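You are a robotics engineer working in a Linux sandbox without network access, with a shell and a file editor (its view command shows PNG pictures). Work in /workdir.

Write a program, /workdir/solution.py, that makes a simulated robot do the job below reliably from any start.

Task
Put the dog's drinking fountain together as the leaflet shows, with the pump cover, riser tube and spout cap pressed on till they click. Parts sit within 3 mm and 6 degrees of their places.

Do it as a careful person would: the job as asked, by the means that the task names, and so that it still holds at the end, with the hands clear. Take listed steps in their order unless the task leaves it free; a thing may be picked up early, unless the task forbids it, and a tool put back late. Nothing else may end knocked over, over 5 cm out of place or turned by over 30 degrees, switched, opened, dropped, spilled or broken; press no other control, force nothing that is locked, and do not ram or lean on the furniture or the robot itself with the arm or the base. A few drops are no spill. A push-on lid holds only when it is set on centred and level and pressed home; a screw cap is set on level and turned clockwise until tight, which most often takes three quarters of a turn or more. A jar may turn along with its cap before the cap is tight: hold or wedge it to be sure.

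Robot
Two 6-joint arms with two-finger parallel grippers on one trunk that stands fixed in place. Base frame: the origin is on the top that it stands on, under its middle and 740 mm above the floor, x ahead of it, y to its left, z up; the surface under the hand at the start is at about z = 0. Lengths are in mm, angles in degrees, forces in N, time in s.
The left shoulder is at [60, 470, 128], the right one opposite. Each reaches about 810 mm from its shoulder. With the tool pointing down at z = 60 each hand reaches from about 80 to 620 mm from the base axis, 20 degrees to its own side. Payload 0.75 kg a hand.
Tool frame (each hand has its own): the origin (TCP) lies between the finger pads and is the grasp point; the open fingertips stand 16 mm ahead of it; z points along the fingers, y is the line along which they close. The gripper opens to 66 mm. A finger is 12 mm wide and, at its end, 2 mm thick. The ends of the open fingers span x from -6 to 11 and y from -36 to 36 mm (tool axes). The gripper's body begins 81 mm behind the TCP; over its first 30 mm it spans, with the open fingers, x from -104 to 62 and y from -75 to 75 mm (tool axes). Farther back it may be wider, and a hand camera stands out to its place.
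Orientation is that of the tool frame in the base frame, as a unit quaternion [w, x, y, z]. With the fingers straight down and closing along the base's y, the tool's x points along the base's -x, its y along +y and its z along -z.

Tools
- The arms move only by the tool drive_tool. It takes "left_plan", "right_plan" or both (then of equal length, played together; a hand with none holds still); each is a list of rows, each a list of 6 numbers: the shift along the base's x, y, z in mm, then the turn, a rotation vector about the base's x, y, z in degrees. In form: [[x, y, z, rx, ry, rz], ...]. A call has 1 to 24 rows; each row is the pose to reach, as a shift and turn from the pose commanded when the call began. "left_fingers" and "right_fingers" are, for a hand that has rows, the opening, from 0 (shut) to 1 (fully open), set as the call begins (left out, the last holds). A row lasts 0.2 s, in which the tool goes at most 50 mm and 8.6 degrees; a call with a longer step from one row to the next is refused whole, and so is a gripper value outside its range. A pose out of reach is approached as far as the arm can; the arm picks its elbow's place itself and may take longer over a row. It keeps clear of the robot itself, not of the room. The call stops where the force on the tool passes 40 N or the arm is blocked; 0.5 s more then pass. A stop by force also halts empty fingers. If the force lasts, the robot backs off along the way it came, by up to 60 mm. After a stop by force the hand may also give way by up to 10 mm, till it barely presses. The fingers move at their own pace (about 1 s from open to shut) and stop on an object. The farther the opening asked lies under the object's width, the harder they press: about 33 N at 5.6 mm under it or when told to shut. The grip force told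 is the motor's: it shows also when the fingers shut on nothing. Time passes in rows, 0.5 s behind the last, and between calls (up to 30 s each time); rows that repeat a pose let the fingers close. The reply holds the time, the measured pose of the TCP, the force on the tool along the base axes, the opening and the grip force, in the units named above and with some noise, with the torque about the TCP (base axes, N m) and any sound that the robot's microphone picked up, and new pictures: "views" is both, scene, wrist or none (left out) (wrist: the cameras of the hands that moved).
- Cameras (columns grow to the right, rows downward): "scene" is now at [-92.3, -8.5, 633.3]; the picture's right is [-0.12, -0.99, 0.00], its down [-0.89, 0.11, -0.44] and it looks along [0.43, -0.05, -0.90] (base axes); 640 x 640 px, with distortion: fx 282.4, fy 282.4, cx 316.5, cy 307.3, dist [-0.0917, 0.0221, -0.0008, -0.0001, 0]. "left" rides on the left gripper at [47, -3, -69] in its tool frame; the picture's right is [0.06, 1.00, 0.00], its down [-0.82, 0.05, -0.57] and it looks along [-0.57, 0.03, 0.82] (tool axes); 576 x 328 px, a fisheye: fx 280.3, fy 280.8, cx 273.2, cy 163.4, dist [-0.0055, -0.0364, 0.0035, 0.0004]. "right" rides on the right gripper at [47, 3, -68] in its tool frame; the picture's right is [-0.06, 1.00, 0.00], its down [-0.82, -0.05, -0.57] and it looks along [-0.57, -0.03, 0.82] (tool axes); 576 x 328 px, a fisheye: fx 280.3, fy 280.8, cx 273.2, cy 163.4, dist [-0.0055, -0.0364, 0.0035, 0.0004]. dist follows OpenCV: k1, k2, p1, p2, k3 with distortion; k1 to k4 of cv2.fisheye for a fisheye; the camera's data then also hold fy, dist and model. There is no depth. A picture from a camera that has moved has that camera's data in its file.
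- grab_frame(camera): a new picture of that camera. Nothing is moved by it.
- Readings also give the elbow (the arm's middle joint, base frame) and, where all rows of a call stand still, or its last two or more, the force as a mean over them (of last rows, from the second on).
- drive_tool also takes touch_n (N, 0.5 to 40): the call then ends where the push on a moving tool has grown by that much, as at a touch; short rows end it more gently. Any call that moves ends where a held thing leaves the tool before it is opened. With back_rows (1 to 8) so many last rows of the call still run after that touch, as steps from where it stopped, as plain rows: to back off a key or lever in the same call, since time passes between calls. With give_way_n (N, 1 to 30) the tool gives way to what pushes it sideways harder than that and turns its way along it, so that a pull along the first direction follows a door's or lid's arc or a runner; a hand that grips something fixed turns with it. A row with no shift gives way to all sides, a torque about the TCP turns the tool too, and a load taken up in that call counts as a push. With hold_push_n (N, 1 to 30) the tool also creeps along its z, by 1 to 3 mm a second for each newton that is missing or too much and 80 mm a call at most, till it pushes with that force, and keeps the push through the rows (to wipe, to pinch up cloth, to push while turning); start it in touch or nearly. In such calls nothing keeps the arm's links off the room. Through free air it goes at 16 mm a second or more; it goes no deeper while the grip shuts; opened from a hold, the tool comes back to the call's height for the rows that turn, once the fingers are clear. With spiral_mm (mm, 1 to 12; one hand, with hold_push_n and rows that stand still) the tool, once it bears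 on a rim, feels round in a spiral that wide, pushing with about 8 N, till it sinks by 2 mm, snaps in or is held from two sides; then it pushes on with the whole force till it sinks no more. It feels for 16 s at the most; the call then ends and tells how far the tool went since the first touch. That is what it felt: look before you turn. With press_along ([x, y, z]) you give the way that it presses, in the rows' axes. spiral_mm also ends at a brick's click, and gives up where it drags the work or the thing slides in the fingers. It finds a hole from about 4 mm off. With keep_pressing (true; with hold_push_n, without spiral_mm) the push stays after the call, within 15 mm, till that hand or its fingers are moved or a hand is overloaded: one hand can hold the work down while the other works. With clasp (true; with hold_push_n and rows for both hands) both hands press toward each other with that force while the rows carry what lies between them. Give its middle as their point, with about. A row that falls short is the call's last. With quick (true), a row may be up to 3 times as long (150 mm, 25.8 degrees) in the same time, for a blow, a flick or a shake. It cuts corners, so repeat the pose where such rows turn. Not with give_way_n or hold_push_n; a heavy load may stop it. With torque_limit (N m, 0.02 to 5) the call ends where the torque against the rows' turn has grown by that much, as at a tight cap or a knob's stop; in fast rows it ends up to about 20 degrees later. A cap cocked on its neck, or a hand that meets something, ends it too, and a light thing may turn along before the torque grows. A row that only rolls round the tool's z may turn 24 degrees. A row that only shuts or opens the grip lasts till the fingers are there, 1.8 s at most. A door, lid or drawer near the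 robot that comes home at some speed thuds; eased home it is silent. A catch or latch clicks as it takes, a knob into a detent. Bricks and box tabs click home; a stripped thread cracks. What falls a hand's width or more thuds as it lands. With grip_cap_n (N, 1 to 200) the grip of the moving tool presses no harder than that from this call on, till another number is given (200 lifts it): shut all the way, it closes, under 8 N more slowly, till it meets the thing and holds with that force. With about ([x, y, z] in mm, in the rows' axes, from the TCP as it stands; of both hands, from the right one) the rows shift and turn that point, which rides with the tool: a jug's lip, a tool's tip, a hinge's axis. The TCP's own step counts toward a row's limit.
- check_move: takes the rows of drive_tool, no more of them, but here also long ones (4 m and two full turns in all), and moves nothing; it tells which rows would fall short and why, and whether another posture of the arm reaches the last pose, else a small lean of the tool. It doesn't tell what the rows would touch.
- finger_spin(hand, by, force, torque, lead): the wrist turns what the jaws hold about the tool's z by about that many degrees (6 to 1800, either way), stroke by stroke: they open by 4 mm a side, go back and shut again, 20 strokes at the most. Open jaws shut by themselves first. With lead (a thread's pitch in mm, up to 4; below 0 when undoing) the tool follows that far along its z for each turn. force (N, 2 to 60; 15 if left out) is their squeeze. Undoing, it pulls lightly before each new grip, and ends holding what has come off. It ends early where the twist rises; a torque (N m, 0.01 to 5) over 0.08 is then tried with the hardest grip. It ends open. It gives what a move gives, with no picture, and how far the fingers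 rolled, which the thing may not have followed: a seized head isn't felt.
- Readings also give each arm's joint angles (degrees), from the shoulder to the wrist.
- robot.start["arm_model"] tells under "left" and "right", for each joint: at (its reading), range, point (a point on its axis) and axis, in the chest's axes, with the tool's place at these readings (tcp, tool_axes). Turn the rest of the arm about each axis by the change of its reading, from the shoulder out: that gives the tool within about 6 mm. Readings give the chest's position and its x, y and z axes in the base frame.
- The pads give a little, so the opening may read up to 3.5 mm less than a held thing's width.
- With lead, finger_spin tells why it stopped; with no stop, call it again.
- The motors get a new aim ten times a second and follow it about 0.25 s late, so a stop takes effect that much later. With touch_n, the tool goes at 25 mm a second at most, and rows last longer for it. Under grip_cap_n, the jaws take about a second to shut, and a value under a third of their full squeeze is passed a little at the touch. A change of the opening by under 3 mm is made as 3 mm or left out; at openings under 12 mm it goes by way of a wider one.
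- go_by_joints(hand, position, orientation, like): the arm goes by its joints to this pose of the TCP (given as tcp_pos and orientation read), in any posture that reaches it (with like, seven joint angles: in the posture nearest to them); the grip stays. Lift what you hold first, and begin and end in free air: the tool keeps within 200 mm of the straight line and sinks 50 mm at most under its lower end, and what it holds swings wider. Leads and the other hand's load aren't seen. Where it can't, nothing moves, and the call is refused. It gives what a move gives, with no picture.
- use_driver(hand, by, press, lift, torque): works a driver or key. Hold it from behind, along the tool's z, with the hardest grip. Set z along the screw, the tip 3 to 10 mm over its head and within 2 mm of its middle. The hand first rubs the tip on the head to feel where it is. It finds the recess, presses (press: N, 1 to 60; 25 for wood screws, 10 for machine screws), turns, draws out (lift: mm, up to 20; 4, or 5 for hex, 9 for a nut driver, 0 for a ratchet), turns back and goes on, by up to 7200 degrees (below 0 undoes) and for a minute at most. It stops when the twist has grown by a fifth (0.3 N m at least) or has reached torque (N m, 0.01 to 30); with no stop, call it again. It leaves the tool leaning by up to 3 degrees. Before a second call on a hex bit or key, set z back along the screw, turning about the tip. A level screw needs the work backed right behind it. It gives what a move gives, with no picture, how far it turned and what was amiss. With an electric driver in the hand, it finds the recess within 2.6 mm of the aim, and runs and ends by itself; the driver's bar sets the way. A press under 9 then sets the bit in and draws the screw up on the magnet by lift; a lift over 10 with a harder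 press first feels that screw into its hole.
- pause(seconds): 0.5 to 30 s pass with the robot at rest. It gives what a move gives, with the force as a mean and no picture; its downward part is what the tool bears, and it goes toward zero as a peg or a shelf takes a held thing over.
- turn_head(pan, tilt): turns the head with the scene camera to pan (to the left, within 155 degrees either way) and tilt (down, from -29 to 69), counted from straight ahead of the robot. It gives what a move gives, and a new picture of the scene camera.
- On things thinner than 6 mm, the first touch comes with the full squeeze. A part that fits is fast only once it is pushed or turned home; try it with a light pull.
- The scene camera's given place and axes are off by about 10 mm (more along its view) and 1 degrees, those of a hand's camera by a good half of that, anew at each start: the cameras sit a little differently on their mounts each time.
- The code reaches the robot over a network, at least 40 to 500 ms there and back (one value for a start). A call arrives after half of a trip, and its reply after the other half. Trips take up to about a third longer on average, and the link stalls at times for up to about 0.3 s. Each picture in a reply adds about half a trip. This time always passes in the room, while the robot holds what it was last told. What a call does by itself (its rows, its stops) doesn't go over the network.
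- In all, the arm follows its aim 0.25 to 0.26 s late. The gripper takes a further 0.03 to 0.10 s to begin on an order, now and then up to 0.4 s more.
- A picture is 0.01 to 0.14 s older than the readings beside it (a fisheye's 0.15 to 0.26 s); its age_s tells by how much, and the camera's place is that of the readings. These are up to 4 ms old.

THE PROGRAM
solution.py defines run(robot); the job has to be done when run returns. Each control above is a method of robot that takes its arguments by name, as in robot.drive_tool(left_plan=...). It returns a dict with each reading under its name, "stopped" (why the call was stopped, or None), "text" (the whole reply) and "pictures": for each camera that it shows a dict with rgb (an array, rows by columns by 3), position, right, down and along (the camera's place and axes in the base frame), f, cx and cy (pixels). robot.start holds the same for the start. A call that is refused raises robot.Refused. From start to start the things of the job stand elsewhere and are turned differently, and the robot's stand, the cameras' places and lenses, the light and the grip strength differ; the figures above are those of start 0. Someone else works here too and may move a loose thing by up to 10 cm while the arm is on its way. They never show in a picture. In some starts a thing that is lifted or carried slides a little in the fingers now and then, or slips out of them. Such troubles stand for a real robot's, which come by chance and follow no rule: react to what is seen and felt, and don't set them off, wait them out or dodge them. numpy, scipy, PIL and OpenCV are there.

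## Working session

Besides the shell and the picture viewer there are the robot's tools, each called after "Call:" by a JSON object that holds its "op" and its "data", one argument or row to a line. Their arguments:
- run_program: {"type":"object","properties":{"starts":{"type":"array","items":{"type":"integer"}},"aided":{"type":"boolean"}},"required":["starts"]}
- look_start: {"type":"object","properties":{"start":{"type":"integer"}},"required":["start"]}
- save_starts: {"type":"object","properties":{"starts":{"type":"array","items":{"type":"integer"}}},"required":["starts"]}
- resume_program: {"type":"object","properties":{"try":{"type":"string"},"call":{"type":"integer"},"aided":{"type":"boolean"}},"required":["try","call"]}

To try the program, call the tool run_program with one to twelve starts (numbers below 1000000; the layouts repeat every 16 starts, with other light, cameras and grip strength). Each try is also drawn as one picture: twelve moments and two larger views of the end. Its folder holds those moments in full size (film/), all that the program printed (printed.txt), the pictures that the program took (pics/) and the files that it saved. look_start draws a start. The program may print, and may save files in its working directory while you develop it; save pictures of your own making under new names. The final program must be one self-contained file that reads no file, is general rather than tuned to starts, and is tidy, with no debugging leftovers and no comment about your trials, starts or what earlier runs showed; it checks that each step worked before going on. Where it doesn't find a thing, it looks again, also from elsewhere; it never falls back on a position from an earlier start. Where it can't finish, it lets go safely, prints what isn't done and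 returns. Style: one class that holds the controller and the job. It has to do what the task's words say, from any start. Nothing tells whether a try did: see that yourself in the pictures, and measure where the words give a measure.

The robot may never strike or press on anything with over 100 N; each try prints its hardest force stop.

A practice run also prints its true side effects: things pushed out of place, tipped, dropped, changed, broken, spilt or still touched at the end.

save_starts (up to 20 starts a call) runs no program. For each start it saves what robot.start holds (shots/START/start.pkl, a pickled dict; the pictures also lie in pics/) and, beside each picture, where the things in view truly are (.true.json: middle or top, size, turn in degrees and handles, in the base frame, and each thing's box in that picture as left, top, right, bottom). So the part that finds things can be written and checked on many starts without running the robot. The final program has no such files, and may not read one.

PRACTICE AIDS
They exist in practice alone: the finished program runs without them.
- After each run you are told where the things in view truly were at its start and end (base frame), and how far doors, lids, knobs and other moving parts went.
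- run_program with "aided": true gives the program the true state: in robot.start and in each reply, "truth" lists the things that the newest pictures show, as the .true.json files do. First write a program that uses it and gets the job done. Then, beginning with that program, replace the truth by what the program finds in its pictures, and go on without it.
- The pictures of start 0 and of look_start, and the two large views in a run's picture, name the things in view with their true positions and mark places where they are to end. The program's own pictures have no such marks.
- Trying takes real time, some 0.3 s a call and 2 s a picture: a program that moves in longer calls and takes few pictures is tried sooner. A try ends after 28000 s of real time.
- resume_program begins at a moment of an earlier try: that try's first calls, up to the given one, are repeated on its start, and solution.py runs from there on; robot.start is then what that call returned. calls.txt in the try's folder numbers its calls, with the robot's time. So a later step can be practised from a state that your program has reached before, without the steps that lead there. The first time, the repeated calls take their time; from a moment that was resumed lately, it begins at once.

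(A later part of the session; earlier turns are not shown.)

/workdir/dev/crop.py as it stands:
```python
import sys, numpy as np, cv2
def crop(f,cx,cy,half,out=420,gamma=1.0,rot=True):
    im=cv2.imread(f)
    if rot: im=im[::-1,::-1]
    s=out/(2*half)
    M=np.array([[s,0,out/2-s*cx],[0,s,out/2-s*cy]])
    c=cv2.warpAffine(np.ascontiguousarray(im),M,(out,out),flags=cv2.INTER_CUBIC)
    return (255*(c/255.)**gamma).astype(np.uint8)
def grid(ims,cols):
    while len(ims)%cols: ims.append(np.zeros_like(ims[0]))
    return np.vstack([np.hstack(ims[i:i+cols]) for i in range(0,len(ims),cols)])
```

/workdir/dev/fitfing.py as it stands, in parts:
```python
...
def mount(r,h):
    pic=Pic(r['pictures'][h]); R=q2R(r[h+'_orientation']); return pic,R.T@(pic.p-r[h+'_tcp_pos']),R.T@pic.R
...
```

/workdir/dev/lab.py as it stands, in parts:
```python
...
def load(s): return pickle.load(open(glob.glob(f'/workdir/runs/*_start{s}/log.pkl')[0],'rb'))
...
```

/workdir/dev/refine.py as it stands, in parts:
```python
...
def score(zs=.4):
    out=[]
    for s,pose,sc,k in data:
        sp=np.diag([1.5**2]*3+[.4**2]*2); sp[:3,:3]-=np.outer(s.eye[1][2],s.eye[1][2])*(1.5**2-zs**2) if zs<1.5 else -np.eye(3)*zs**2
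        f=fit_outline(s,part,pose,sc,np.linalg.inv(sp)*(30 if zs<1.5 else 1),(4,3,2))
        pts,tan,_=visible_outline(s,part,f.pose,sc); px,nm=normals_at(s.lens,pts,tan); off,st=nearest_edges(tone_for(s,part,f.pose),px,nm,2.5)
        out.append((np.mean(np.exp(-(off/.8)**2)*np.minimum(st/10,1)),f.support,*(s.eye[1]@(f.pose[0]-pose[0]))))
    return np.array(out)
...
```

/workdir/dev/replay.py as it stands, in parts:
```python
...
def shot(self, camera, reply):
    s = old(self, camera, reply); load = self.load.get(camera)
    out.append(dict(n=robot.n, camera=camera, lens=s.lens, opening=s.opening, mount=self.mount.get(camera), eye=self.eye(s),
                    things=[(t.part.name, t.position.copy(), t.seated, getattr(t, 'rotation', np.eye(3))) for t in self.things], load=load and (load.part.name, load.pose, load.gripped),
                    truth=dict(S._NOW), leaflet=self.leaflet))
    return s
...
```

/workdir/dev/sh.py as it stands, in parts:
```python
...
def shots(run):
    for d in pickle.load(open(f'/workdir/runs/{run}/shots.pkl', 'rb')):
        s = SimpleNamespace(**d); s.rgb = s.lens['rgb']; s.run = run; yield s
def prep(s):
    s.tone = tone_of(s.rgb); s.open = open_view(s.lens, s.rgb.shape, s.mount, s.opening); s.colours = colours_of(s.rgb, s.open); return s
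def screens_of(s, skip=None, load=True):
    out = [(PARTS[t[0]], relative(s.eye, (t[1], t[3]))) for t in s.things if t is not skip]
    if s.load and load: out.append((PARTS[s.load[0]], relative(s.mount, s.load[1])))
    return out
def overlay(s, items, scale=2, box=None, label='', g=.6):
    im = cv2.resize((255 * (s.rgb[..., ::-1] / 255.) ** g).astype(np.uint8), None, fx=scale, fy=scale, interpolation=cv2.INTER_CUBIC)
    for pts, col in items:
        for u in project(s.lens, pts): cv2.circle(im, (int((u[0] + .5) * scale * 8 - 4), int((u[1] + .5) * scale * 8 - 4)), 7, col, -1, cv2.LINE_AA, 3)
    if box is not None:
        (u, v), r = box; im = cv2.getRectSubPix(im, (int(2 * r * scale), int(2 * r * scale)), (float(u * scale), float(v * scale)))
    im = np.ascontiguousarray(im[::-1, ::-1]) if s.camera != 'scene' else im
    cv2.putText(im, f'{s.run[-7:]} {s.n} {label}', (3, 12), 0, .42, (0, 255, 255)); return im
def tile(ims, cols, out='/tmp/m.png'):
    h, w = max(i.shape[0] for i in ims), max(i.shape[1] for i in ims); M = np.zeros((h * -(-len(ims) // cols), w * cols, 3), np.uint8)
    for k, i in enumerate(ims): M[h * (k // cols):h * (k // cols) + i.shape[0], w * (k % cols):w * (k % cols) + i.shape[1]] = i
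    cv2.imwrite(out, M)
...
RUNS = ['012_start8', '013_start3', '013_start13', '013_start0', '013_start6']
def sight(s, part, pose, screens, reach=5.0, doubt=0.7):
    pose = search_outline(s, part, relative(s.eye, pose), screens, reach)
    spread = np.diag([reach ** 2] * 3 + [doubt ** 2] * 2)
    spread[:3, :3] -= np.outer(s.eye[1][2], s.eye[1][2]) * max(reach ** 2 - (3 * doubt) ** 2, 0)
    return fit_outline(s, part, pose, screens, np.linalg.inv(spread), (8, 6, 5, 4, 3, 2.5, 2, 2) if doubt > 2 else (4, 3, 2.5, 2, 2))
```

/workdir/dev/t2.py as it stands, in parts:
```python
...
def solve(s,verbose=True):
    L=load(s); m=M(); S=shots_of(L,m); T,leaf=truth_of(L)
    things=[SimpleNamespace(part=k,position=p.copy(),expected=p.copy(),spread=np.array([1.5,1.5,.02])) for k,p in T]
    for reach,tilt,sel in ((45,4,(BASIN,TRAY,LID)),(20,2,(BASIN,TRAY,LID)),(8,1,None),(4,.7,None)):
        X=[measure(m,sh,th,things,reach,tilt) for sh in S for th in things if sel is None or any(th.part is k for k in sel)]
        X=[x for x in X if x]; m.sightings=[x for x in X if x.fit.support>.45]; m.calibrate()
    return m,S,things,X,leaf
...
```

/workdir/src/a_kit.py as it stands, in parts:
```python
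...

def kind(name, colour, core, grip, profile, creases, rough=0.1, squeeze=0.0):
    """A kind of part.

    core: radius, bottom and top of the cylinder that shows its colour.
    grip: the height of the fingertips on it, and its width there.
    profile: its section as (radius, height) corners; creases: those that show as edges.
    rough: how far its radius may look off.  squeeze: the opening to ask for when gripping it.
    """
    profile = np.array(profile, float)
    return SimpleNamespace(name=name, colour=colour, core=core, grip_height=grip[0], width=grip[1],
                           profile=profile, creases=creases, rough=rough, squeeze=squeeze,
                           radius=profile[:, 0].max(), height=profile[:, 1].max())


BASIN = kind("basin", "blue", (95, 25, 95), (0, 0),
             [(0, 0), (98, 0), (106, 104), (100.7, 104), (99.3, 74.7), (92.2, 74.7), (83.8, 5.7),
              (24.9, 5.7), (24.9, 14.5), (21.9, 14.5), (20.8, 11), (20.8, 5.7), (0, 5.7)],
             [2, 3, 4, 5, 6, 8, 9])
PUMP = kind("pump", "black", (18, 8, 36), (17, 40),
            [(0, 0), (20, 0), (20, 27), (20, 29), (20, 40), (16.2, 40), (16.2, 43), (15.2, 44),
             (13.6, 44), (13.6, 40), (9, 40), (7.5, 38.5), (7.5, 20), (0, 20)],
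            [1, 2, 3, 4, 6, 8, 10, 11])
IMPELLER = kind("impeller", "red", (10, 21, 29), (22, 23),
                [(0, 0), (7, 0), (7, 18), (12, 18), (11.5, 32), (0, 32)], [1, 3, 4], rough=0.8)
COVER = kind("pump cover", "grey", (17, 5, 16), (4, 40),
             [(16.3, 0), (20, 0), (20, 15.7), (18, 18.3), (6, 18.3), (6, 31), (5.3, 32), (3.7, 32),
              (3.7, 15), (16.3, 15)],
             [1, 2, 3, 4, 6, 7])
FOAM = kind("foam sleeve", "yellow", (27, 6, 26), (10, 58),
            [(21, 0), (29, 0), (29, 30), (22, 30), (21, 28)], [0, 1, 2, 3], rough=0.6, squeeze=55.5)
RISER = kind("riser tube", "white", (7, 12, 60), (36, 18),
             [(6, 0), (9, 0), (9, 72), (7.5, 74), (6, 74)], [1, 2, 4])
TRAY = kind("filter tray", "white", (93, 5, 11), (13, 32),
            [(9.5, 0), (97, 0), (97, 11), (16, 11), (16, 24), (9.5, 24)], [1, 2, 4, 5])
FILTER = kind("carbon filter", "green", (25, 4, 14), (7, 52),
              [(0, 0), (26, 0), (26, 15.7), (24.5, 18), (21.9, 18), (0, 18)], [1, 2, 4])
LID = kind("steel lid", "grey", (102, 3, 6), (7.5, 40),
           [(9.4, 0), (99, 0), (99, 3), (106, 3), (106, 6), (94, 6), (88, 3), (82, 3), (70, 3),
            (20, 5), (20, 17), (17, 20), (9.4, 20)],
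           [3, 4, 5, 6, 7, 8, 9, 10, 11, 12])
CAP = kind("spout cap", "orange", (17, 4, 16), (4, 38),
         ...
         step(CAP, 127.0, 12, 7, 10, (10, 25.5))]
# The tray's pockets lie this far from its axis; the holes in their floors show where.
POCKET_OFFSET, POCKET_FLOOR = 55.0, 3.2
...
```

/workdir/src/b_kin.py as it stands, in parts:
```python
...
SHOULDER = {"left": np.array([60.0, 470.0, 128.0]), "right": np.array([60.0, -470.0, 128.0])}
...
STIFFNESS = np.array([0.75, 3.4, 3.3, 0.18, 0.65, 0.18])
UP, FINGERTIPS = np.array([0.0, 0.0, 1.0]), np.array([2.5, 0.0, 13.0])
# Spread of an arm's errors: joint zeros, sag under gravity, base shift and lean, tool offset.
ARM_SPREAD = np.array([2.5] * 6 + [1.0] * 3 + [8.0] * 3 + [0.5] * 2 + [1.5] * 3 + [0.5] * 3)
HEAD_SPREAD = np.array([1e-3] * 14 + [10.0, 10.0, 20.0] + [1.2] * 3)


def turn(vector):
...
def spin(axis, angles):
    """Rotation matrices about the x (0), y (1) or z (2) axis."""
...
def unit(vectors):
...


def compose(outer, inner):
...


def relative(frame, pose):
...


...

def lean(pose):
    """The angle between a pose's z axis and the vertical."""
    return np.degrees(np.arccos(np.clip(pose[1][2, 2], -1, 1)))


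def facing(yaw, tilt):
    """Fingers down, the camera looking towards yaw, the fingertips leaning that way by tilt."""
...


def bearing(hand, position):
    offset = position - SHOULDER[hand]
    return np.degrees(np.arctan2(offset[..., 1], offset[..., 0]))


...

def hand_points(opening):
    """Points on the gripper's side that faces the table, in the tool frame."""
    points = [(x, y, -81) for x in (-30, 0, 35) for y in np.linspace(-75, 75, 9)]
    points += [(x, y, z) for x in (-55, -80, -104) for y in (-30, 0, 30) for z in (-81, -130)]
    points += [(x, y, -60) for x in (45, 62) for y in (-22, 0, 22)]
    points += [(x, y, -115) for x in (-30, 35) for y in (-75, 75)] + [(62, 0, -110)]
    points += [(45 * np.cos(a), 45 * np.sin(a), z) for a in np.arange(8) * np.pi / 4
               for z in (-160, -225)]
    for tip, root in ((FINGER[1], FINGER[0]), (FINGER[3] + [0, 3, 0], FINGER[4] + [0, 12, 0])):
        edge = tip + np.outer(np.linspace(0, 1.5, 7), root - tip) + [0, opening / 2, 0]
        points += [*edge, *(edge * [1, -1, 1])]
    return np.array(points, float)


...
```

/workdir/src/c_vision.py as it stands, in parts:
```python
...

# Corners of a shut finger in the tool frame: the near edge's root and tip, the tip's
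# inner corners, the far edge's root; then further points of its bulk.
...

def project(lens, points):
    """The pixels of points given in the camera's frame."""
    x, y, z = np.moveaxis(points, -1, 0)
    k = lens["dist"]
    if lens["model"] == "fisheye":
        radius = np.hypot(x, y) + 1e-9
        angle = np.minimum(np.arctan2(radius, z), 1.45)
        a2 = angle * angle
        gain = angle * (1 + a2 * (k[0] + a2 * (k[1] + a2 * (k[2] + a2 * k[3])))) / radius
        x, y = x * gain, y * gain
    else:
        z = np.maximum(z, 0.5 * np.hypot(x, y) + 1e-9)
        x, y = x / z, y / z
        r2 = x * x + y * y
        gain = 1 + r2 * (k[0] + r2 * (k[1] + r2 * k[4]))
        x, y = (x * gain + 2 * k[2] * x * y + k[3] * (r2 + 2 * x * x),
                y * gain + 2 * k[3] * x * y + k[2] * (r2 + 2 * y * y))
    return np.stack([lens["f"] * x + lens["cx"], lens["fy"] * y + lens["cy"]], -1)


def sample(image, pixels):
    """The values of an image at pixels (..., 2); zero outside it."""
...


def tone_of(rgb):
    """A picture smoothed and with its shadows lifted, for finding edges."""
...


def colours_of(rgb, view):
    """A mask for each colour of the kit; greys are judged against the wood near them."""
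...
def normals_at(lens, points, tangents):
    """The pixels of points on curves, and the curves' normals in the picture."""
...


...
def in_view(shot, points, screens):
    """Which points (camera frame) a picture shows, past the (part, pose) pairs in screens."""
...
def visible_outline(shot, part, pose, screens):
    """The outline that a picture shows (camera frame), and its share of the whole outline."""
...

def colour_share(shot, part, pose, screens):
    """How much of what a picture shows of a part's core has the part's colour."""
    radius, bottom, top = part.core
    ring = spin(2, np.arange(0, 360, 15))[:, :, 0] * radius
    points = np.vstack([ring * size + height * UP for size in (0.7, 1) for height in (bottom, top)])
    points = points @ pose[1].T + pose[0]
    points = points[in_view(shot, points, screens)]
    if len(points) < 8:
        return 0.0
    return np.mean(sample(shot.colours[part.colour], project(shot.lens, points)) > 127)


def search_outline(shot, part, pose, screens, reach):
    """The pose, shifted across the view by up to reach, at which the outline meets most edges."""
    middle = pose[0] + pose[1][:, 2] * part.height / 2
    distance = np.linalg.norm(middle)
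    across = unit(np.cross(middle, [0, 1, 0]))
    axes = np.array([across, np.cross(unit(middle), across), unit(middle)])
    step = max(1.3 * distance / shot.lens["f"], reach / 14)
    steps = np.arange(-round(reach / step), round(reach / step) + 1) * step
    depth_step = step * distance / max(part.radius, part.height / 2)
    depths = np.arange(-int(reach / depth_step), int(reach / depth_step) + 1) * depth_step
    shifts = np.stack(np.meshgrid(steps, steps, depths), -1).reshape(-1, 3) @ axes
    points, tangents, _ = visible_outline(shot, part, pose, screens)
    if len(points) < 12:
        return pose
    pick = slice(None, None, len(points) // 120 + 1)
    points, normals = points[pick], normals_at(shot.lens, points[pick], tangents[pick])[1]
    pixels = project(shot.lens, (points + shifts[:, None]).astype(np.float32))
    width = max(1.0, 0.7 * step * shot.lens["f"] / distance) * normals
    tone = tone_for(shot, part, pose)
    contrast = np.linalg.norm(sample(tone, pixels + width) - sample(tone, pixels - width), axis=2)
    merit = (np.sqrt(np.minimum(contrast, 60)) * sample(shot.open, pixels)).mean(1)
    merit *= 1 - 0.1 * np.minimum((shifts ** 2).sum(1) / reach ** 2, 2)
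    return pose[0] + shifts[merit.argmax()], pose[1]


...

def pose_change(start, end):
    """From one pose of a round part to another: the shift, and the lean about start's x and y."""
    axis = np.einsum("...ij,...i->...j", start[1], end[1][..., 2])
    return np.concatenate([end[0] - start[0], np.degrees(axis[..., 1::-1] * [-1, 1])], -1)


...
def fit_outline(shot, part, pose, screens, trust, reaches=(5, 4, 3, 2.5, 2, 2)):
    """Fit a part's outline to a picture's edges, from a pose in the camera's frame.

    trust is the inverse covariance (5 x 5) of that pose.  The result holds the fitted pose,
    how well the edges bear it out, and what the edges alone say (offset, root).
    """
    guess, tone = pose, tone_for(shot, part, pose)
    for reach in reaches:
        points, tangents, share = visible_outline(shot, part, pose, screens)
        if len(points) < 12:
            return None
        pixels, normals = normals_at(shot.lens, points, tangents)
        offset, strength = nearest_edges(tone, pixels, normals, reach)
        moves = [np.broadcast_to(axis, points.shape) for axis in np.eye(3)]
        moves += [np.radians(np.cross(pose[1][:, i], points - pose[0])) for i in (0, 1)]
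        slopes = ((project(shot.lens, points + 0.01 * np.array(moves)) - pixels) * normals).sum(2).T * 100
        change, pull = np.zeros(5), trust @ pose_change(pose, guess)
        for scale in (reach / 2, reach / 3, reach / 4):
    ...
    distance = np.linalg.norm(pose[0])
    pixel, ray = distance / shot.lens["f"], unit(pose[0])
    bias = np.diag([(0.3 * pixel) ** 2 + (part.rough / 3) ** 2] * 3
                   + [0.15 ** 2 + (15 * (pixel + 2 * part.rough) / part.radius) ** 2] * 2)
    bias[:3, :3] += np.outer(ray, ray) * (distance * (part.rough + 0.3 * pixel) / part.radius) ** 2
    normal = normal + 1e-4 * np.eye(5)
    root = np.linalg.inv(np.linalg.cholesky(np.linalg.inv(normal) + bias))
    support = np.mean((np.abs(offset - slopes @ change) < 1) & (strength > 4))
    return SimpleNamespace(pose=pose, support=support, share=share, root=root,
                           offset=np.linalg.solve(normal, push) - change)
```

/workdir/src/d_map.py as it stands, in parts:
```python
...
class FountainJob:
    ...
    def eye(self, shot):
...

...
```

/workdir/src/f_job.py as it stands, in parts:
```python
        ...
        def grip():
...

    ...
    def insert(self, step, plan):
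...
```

```bash
cd /workdir; cp -r src /tmp/src_013; python3 - <<'E'
import re
p='src/a_kit.py'; s=open(p).read()
a=s.index('def kind('); b=s.index("# The tray's pockets")
s=s[:a]+'''def kind(name, colour, core, grip, profile, creases, rough=0.1, squeeze=0.0):
    """A kind of part.

    core: radius, bottom and top of the cylinder that shows its colour.
    grip: its width, the height of the fingertips on it, and its waist, to turn it over by.
    profile: its section as (radius, height) corners; creases: those that show as edges.
    rough: how far its radius may look off.  squeeze: the opening to ask for when gripping it.
    """
    profile = np.array(profile, float)
    return SimpleNamespace(name=name, colour=colour, core=core, profile=profile, creases=creases,
                           width=grip[0], grip_height=grip[1], waist=grip[2], rough=rough,
                           squeeze=squeeze, radius=profile[:, 0].max(), height=profile[:, 1].max(),
                           wide=profile[:, 0].max() > 50)


BASIN = kind("basin", "blue", (95, 25, 95), (0, 0, 0),
             [(0, 0), (98, 0), (106, 104), (100.7, 104), (99.3, 74.7), (92.2, 74.7), (83.8, 5.7),
              (24.9, 5.7), (24.9, 14.5), (21.9, 14.5), (20.8, 11), (20.8, 5.7), (0, 5.7)],
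             [2, 3, 4, 5, 6, 8, 9])
PUMP = kind("pump", "black", (18, 8, 36), (40, 17, 21),
            [(0, 0), (20, 0), (20, 27), (20, 29), (20, 40), (16.2, 40), (16.2, 43), (15.2, 44),
             (13.6, 44), (13.6, 40), (9, 40), (7.5, 38.5), (7.5, 20), (0, 20)],
            [1, 2, 3, 4, 6, 8, 10, 11])
IMPELLER = kind("impeller", "red", (10, 21, 29), (23, 22, 24),
                [(0, 0), (6.5, 0), (6.5, 18), (12, 18), (11.7, 30.4), (3, 32), (0, 32)],
                [1, 3, 4], rough=0.8)
COVER = kind("pump cover", "grey", (17, 5, 16), (40, 4, 8),
             [(16.3, 0), (20, 0), (20, 16), (18, 18), (6, 18), (6, 31), (5, 32), (3.7, 32),
              (3.7, 15), (16.3, 15)],
             [0, 1, 2, 3, 4, 7])
FOAM = kind("foam sleeve", "yellow", (27, 6, 26), (58, 10, 15),
            [(21, 0), (29, 0), (29, 30), (22, 30), (21, 28)], [0, 1, 2, 3], rough=0.6, squeeze=55.5)
RISER = kind("riser tube", "white", (7, 12, 60), (18, 36, 37),
             [(6, 0), (9.1, 0), (9.1, 72.5), (7.5, 74), (6, 74)], [0, 1, 2, 4])
TRAY = kind("filter tray", "white", (93, 5, 11), (32, 13, 18),
            [(9.5, 0), (97, 0), (97, 11), (16, 11), (16, 24), (9.5, 24)], [1, 2, 4, 5])
FILTER = kind("carbon filter", "green", (25, 4, 14), (52, 7, 9),
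              [(0, 0), (26, 0), (26, 16.2), (24.5, 18), (21.9, 18), (0, 18)], [1, 2, 4])
LID = kind("steel lid", "grey", (102, 3, 6), (41, 7.5, 12),
           [(9.4, 0), (99, 0), (99, 3), (106, 3), (106, 6.3), (94, 6.3), (89.2, 3), (82.6, 3),
            (69.7, 3), (20.6, 3.2), (20.6, 15.6), (17.6, 20.3), (9.4, 20.3)],
           [3, 4, 5, 6, 7, 8, 9, 10, 11, 12])
CAP = kind("spout cap", "orange", (17, 4, 16), (38, 4, 9),
           [(9.2, 0), (19, 0), (19, 17.5), (16, 23), (3.7, 26), (3.7, 20), (9.2, 20)], [0, 1, 2, 3, 4])


def step(part, seat, depth, guided, tilt, pad, clicks=False, stop=0.0):
    """A step of the leaflet.

    seat: the height of the part's foot in the end.  depth: how far it slides in to get there;
    guided: from how far above it can't miss any more; stop: how far above it is let go.
    tilt: how far the hand may tilt.  pad: the opening and height at which fingertips meet its top.
    """
    return SimpleNamespace(part=part, seat=seat, depth=depth, guided=guided, tilt=tilt, pad=pad,
                           clicks=clicks, stop=stop)


STEPS = [step(PUMP, 6.7, 9.3, 8, 15, (26, 44)),
         step(IMPELLER, 28.7, 18, 13, 10, (0, 32)),
         step(COVER, 46.7, 4, 4, 10, (22, 18), clicks=True),
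         step(FOAM, 16.0, 49, 42, 15, (48, 30), stop=35),
         step(RISER, 65.0, 14, 8, 10, (10, 74), clicks=True),
         step(TRAY, 75.0, 64, 25, 35, (24, 24)),
         step(FILTER, 78.0, 8, 6.5, 15, (42, 18)),
         step(FILTER, 78.0, 8, 6.5, 15, (42, 18)),
         step(LID, 100.3, 39, 15, 20, (24, 20)),
         step(CAP, 127.0, 12, 7, 10, (10, 25.5), clicks=True)]
'''+s[b:]
open(p,'w').write(s)

p='src/b_kin.py'; s=open(p).read()
a=s.index('def hand_points(')
s=s[:a]+'''def body_points():
    """Points on the side of the gripper's body that faces the table, in the tool frame."""
    points = [(x, y, -81) for x in (-30, 0, 35) for y in np.linspace(-75, 75, 9)]
    points += [(x, y, z) for x in (-55, -80, -104) for y in (-30, 0, 30) for z in (-81, -130)]
    points += [(x, y, -60) for x in (45, 62) for y in (-22, 0, 22)]
    points += [(x, y, -115) for x in (-30, 35) for y in (-75, 75)] + [(62, 0, -110)]
    points += [(45 * np.cos(a), 45 * np.sin(a), z) for a in np.arange(8) * np.pi / 4
               for z in (-160, -225)]
    return np.array(points, float)


def finger_points(opening):
    """Points along the outer edges of both fingers, in the tool frame."""
    points = []
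    for tip, root in ((FINGER[1], FINGER[0]), (FINGER[3] + [0, 3, 0], FINGER[4] + [0, 12, 0])):
        edge = tip + np.outer(np.linspace(0, 1.5, 7), root - tip) + [0, opening / 2, 0]
        points += [edge, edge * [1, -1, 1]]
    return np.vstack(points)


def resting(part, place, pitch, heading):
    """The pose of a part that rests with its waist above a place, tipped by pitch towards heading."""
    rotation = spin(2, heading) @ spin(1, pitch)
    lowest = (part.profile @ [-abs(rotation[2, 0]), rotation[2, 2]]).min()
    return place - part.waist * rotation[:, 2] * [1, 1, 0] - lowest * UP, rotation


def grip_pose(part, pose, yaw, tilt, turning):
    """The tool poses that hold a part with this pose, by its waist if it is to be turned over."""
    rotation, slant = facing(yaw, tilt), np.radians(tilt)
    height = part.grip_height + 3 * np.cos(slant) + 4.7 * np.abs(np.sin(slant))
    height = np.where(turning, part.waist, height)
    return pose[0] + np.multiply.outer(height, pose[1][:, 2]) - rotation @ FINGERTIPS, rotation

'''
s=s.replace('''def bearing(hand, position):
    offset = position - SHOULDER[hand]
    return np.degrees(np.arctan2(offset[..., 1], offset[..., 0]))
''','''def heading_of(vector):
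    return np.degrees(np.arctan2(vector[1], vector[0]))
''')
s=s.replace('''def lean(pose):
    """The angle between a pose's z axis and the vertical."""
    return np.degrees(np.arccos(np.clip(pose[1][2, 2], -1, 1)))
''','''def angle_between(first, second):
    return np.degrees(np.arccos(np.clip((unit(first) * unit(second)).sum(-1), -1, 1)))


def lean(pose):
    """The angle between a pose's z axis and the vertical."""
    return angle_between(pose[1][:, 2], UP)
''')
s=s.replace('''UP, FINGERTIPS = np.array([0.0, 0.0, 1.0]), np.array([2.5, 0.0, 13.0])
''','''UP, FINGERTIPS = np.array([0.0, 0.0, 1.0]), np.array([2.5, 0.0, 13.0])
# Corners of a shut finger in the tool frame: the near edge's root and tip, the tip's
# inner corners, the far edge's root; then further points of its bulk.
FINGER = np.array([(16.8, 22.1, -30), (7.2, 3.1, 16), (7.2, -0.14, 16), (-2.15, -0.14, 16),
                   (-19.1, 4.6, -30), (-36, 6, -70), (20, 36, -42), (22, 46, -58)])
''')
open(p,'w').write(s)

p='src/c_vision.py'; s=open(p).read()
a=s.index('# Corners of a shut finger'); b=s.index('def project(')
s=s[:a]+'\n'+s[b:]
a=s.index('def colour_share('); b=s.index('def pose_change(')
s=s[:a]+'''def core_points(part, pose):
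    radius, bottom, top = part.core
    ring = spin(2, np.arange(0, 360, 30))[:, :, 0] * radius
    points = np.vstack([ring * size + height * UP for size in (0.7, 1) for height in (bottom, top)])
    return points @ pose[1].T + pose[0]


def colour_share(shot, part, pose, screens):
    """How much of what a picture shows of a part's core has the part's colour."""
    points = core_points(part, pose)
    points = points[in_view(shot, points, screens)]
    if len(points) < 4:
        return 0.0
    return np.mean(sample(shot.colours[part.colour], project(shot.lens, points)) > 127)


def outline_merit(shot, part, pose, screens, shifts, step):
    """How much contrast a part's outline meets after each of these shifts, which lie step apart."""
    points, tangents, _ = visible_outline(shot, part, pose, screens)
    if len(points) < 12:
        return np.zeros(len(shifts))
    pick = slice(None, None, len(points) // 120 + 1)
    points, normals = points[pick], normals_at(shot.lens, points[pick], tangents[pick])[1]
    pixels = project(shot.lens, (points + shifts[:, None]).astype(np.float32))
    width = max(1.0, 0.7 * step * shot.lens["f"] / np.linalg.norm(pose[0])) * normals
    tone = tone_for(shot, part)
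    contrast = np.linalg.norm(sample(tone, pixels + width) - sample(tone, pixels - width), axis=2)
    return (np.sqrt(np.minimum(contrast, 60)) * sample(shot.open, pixels)).mean(1)


def search_outline(shot, part, pose, screens, reach):
    """The pose, shifted by up to reach, at which the outline meets most edges."""
    middle = pose[0] + pose[1][:, 2] * part.height / 2
    distance = np.linalg.norm(middle)
    across = unit(np.cross(middle, [0, 1, 0]))
    axes = np.array([across, np.cross(unit(middle), across), unit(middle)])
    step = max(1.3 * distance / shot.lens["f"], reach / 14)
    steps = np.arange(-round(reach / step), round(reach / step) + 1) * step
    depth_step = step * distance / max(part.radius, part.height / 2)
    depths = np.arange(-int(reach / depth_step), int(reach / depth_step) + 1) * depth_step
    shifts = np.stack(np.meshgrid(steps, steps, depths), -1).reshape(-1, 3) @ axes
    merit = outline_merit(shot, part, pose, screens, shifts, step) + 1e-6
    merit *= 1 - 0.1 * np.minimum((shifts ** 2).sum(1) / reach ** 2, 2)
    return pose[0] + shifts[merit.argmax()], pose[1]


def fill_vanes(rgb, red):
    """A picture in which the gaps between the impeller's vanes are painted red."""
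    rgb = rgb.copy()
    count, blobs = cv2.connectedComponents(cv2.dilate(red, np.ones((5, 5), np.uint8)))
    pixels, blobs = np.argwhere(red)[:, ::-1].astype(np.int32), blobs[red > 0]
    for blob in np.flatnonzero(np.bincount(blobs, minlength=count) >= 20):
        cv2.fillConvexPoly(rgb, cv2.convexHull(pixels[blobs == blob]), (190, 20, 20))
    return rgb


def tone_for(shot, part):
    return shot.filled if part is IMPELLER else shot.tone


'''+s[b:]
s=s.replace('guess, tone = pose, tone_for(shot, part, pose)','guess, tone = pose, tone_for(shot, part)')
s=s.replace('''    return SimpleNamespace(pose=pose, support=support, share=share, root=root,
                           offset=np.linalg.solve(normal, push) - change)''','''    return SimpleNamespace(pose=pose, support=support, colour=colour_share(shot, part, pose, screens),
                           length=len(points), root=root, offset=np.linalg.solve(normal, push) - change)''')
s=s.replace('points, tangents, share = visible_outline(shot, part, pose, screens)\n        if len','points, tangents, _ = visible_outline(shot, part, pose, screens)\n        if len')
open(p,'w').write(s)

p='dev/sh.py'; s=open(p).read()
s=s.replace("s.colours = colours_of(s.rgb, s.open); return s","s.colours = colours_of(s.rgb, s.open); s.filled = tone_of(fill_vanes(s.rgb, s.colours['red'])); return s")
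open(p,'w').write(s)
E
sed -i 's/tone_for(s,part,f.pose)/tone_for(s,part)/' dev/refine.py
cat > /tmp/a.py <<'E'
import sys; sys.path.insert(0,'/workdir/dev')
from sh import *
ims=[]; part=IMPELLER
for run in RUNS[:4]:
    for s in shots(run):
        if s.camera=='scene': continue
        it=[(relative(s.eye,(t[1],t[3])),screens_of(s,t),'table') for t in s.things if t[0]=='impeller' and not t[2]]
        if s.load and s.load[0]=='impeller': it=[(relative(s.mount,s.load[2]),[],'hand')]
        for t in s.things:
            if t[0]=='impeller' and t[2] and not any(u[0]=='pump cover' and u[2] for u in s.things) and not s.load:
                b=[u for u in s.things if u[0]=='basin'][0]; it=[(relative(s.eye,(b[1]+28.7*UP,np.eye(3))),screens_of(s,t),'seat')]
        for pose,sc,k in it:
            if np.linalg.norm(pose[0])>190: continue
            prep(s); f=sight(s,part,compose(s.eye,pose),sc)
            if f is None: continue
            print(run[-7:],s.n,k,f'{f.support:.2f} {f.colour:.2f}',(s.eye[1]@(f.pose[0]-pose[0])).round(1))
            if run!=RUNS[0]:
                s.rgb=fill_vanes(s.rgb,s.colours['red']); ims.append(overlay(s,[(visible_outline(s,part,f.pose,sc)[0],(0,255,0))],1.6,(project(s.lens,pose[0]+22*pose[1][:,2]),66),k))
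tile(ims,7)
E
python3 /tmp/a.py
```

```text
_start8 77 table 0.76 0.94 [ 0.3 -1.1 -0.6]
_start8 85 table 0.71 0.92 [ 0.1 -0.2 -0.7]
_start8 93 hand 0.73 0.89 [ 0.5 -0.1 -1.2]
_start8 98 hand 0.67 0.85 [ 0.2 -1.5 -4. ]
_start8 119 table 0.69 0.94 [-0.4 -0.1 -1.8]
_start8 127 table 0.77 0.94 [ 0.7 -1.1 -0.1]
_start8 136 table 0.66 0.92 [ 0.3 -1.1 -0.4]
_start8 144 hand 0.61 0.87 [-0.1 -0.3 -1.4]
_start8 148 hand 0.56 0.91 [-1.2 -1.3  1. ]
_start8 168 hand 0.60 0.89 [ 0.1 -0.3 -1.1]
_start8 171 seat 0.76 0.96 [-0.7 -1.8  4.7]
_start3 34 table 0.65 0.90 [-0.7  1.4 -3.5]
_start3 40 table 0.68 1.00 [-1.1  1.1 -2.2]
_start3 44 table 0.61 0.90 [-0.5 -1.3  0.2]
_start3 69 table 0.63 0.92 [ 0.8 -1.8 -2. ]
_start3 74 table 0.64 0.92 [ 0.8  0.1 -0.3]
_start3 80 hand 0.54 0.91 [ 0.4 -1.2 -3.9]
_start3 84 hand 0.56 0.91 [ 0.  -0.8 -2.6]
_start3 91 table 0.60 0.94 [-0.8 -0.3 -0.4]
_start3 100 table 0.59 0.90 [-1.2 -1.2 -0.4]
_start3 106 table 0.73 0.92 [ 0.1 -0.6 -0.2]
_start3 112 hand 0.60 0.87 [-0.3 -1.   0. ]
_start3 116 hand 0.40 0.91 [-1.2 -0.8 -0.8]
_start3 134 seat 0.52 1.00 [-1.5 -2.  -4.3]
start13 33 table 0.68 1.00 [-0.9 -1.6  0.5]
start13 39 table 0.88 0.00 [ 0.4 -1.3 -0.8]
start13 45 table 0.74 1.00 [-1.2 -1.5 -0.6]
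start13 68 table 0.68 0.98 [0.9 0.2 0.4]
start13 74 table 0.64 0.90 [0.6 0.  0.7]
start13 80 hand 0.63 0.91 [ 0.2 -0.3 -0.6]
start13 84 hand 0.51 0.82 [-0.  -0.5 -1. ]
start13 95 table 0.56 0.96 [-0.2  0.2 -2.2]
start13 104 table 0.70 0.92 [-1.6 -0.5  1.9]
start13 107 table 0.59 0.88 [-0.6 -0.1  0.5]
start13 112 hand 0.45 0.91 [ 0.1 -0.8 -0.8]
start13 116 hand 0.52 0.96 [-0.7 -1.  -0.7]
start13 133 seat 0.53 0.88 [-0.1 -0.2  1.8]
_start0 102 table 0.74 0.92 [-0.3  2.   3. ]
_start0 107 table 0.59 0.88 [0.6 1.2 1.1]
_start0 113 hand 0.54 0.91 [-0.  -0.2 -1.8]
_start0 118 hand 0.47 0.89 [-0.2 -0.7 -0.9]
_start0 137 seat 0.63 0.92 [1.8 4.2 5.7]
```

View /tmp/m.png

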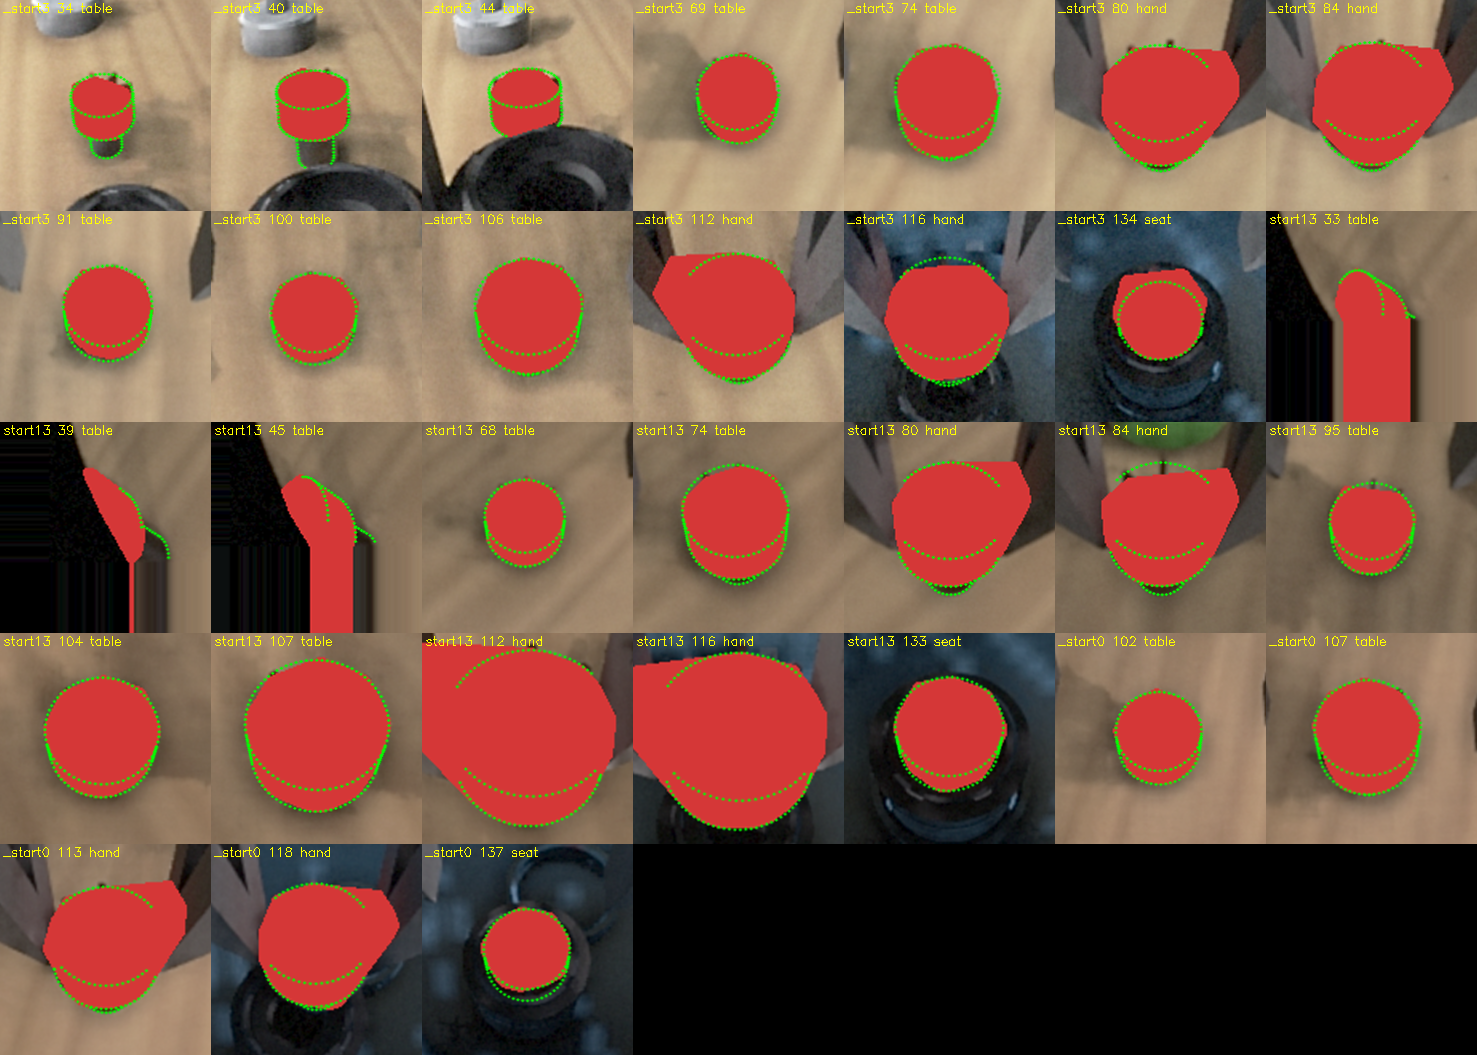

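```bash
cd /workdir; python3 - <<'E'
import sys; sys.path.insert(0,'/workdir/dev')
from sh import *
import glob
for f in sorted(glob.glob('/workdir/runs/0[01][893]_start*/log.pkl')):
    L=pickle.load(open(f,'rb'))
    st=L[0] if isinstance(L[0],dict) else L[0][1]
    out=[f.split('/')[3]]
    for h in ('left','right'):
        p=st['pictures'][h]; w,x,y,z=st[h+'_orientation']; R=Rotation.from_quat([x,y,z,w]).as_matrix()
        m=R.T@(np.array(p['position'])-st[h+'_tcp_pos']); a=R.T@np.array(p['along'])
        out+= [p['rgb'].shape[:2], round(p['f']), round(p['cy']), m.round(), round(np.degrees(np.arctan2(-a[0],a[2]))), '|']
    p=st['pictures']['scene']; print(*out, p['rgb'].shape[:2], round(p['f']), np.round(p['position']))
E
```

```text
Traceback (most recent call last):
  File "<stdin>", line 9, in <module>
KeyError: 'left'
```

```bash
cd /workdir; python3 - <<'E'
import sys; sys.path.insert(0,'/workdir/dev')
from sh import *
import glob
fs=sorted(glob.glob('/workdir/shots/*/start.pkl'))+sorted(glob.glob('/workdir/runs/013*/log.pkl'))
for f in fs:
    st=pickle.load(open(f,'rb')); st=st if isinstance(st,dict) else st[0]
    out=[f.split('/')[3]]
    for h in ('left','right'):
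        p=st['pictures'][h]; w,x,y,z=st[h+'_orientation']; R=Rotation.from_quat([x,y,z,w]).as_matrix()
        m=R.T@(np.array(p['position'])-st[h+'_tcp_pos']); a=R.T@np.array(p['along'])
        out+= [p['rgb'].shape[:2], round(p['f']), round(p['cy']), m.round(), round(np.degrees(np.arctan2(-a[0],a[2]))), '|']
    p=st['pictures']['scene']; print(*out, p['rgb'].shape[:2], round(p['f']), np.round(p['position']))
s=[s for s in shots('013_start13') if s.n in (107,74)]
for x in s: print(x.camera,x.mount[0],x.lens['f'])
tile([overlay(x,[],1.3) for x in s],2)
E
```

```text
0 (328, 576) 280 163 [ 48.  -3. -69.] 35 | (328, 576) 280 163 [ 48.   3. -69.] 35 | (640, 640) 282 [-92.  -8. 633.]
1 (328, 576) 280 163 [ 46.  -3. -68.] 35 | (328, 576) 280 163 [ 46.   2. -69.] 35 | (640, 640) 295 [-82.  -8. 643.]
10 (328, 576) 280 163 [ 46.  -3. -68.] 35 | (328, 576) 280 163 [ 46.   2. -68.] 35 | (640, 640) 361 [-91. -13. 635.]
11 (328, 576) 280 163 [ 48.  -3. -69.] 35 | (328, 576) 280 163 [ 48.   4. -69.] 35 | (640, 640) 286 [-87.  -9. 638.]
12 (328, 576) 280 163 [ 47.  -2. -68.] 35 | (328, 576) 280 163 [ 48.   3. -68.] 35 | (640, 640) 303 [-78.  -3. 647.]
13 (328, 576) 280 163 [ 47.  -4. -69.] 35 | (328, 576) 280 163 [ 47.   2. -69.] 35 | (640, 640) 379 [-78.  -7. 647.]
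14 (328, 576) 280 163 [ 48.  -3. -68.] 35 | (328, 576) 280 163 [ 47.   4. -69.] 35 | (640, 640) 380 [-95. -15. 632.]
15 (328, 576) 280 163 [ 47.  -3. -69.] 35 | (328, 576) 280 163 [ 47.   2. -68.] 35 | (640, 640) 350 [-94. -14. 633.]
2 (328, 576) 280 163 [ 48.  -3. -69.] 35 | (328, 576) 280 163 [ 47.   4. -68.] 35 | (640, 640) 342 [-85. -22. 642.]
3 (328, 576) 280 163 [ 46.  -3. -68.] 35 | (328, 576) 280 163 [ 46.   2. -69.] 35 | (640, 640) 325 [-89.  -9. 636.]
4 (328, 576) 280 163 [ 47.  -2. -68.] 35 | (328, 576) 280 163 [ 46.   3. -68.] 35 | (640, 640) 317 [-78. -18. 649.]
5 (328, 576) 280 163 [ 48.  -3. -69.] 35 | (328, 576) 280 163 [ 48.   3. -68.] 35 | (640, 640) 318 [-90. -11. 636.]
6 (328, 576) 280 163 [ 47.  -2. -68.] 35 | (328, 576) 280 163 [ 46.   3. -69.] 35 | (640, 640) 328 [-88. -25. 640.]
7 (328, 576) 280 163 [ 47.  -2. -68.] 35 | (328, 576) 280 163 [ 47.   3. -68.] 35 | (640, 640) 310 [-100.  -15.  629.]
8 (328, 576) 280 163 [ 47.  -3. -68.] 35 | (328, 576) 280 163 [ 47.   4. -69.] 35 | (640, 640) 296 [-92.  -6. 634.]
9 (328, 576) 280 163 [ 47.  -2. -69.] 35 | (328, 576) 280 163 [ 48.   3. -69.] 35 | (640, 640) 371 [-94. -20. 634.]
013_start0 (328, 576) 280 163 [ 48.  -3. -69.] 35 | (328, 576) 280 163 [ 48.   3. -69.] 35 | (640, 640) 282 [-92.  -8. 633.]
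013_start13 (328, 576) 280 163 [ 47.  -4. -69.] 35 | (328, 576) 280 163 [ 47.   2. -69.] 35 | (640, 640) 379 [-78.  -7. 647.]
013_start3 (328, 576) 280 163 [ 46.  -3. -68.] 35 | (328, 576) 280 163 [ 46.   2. -69.] 35 | (640, 640) 325 [-89.  -9. 636.]
013_start6 (328, 576) 280 163 [ 47.  -2. -68.] 35 | (328, 576) 280 163 [ 46.   3. -69.] 35 | (640, 640) 328 [-88. -25. 640.]
left [ 53.64  -4.72 -67.66] 280.3
right [ 33.96   3.33 -46.92] 280.3
```

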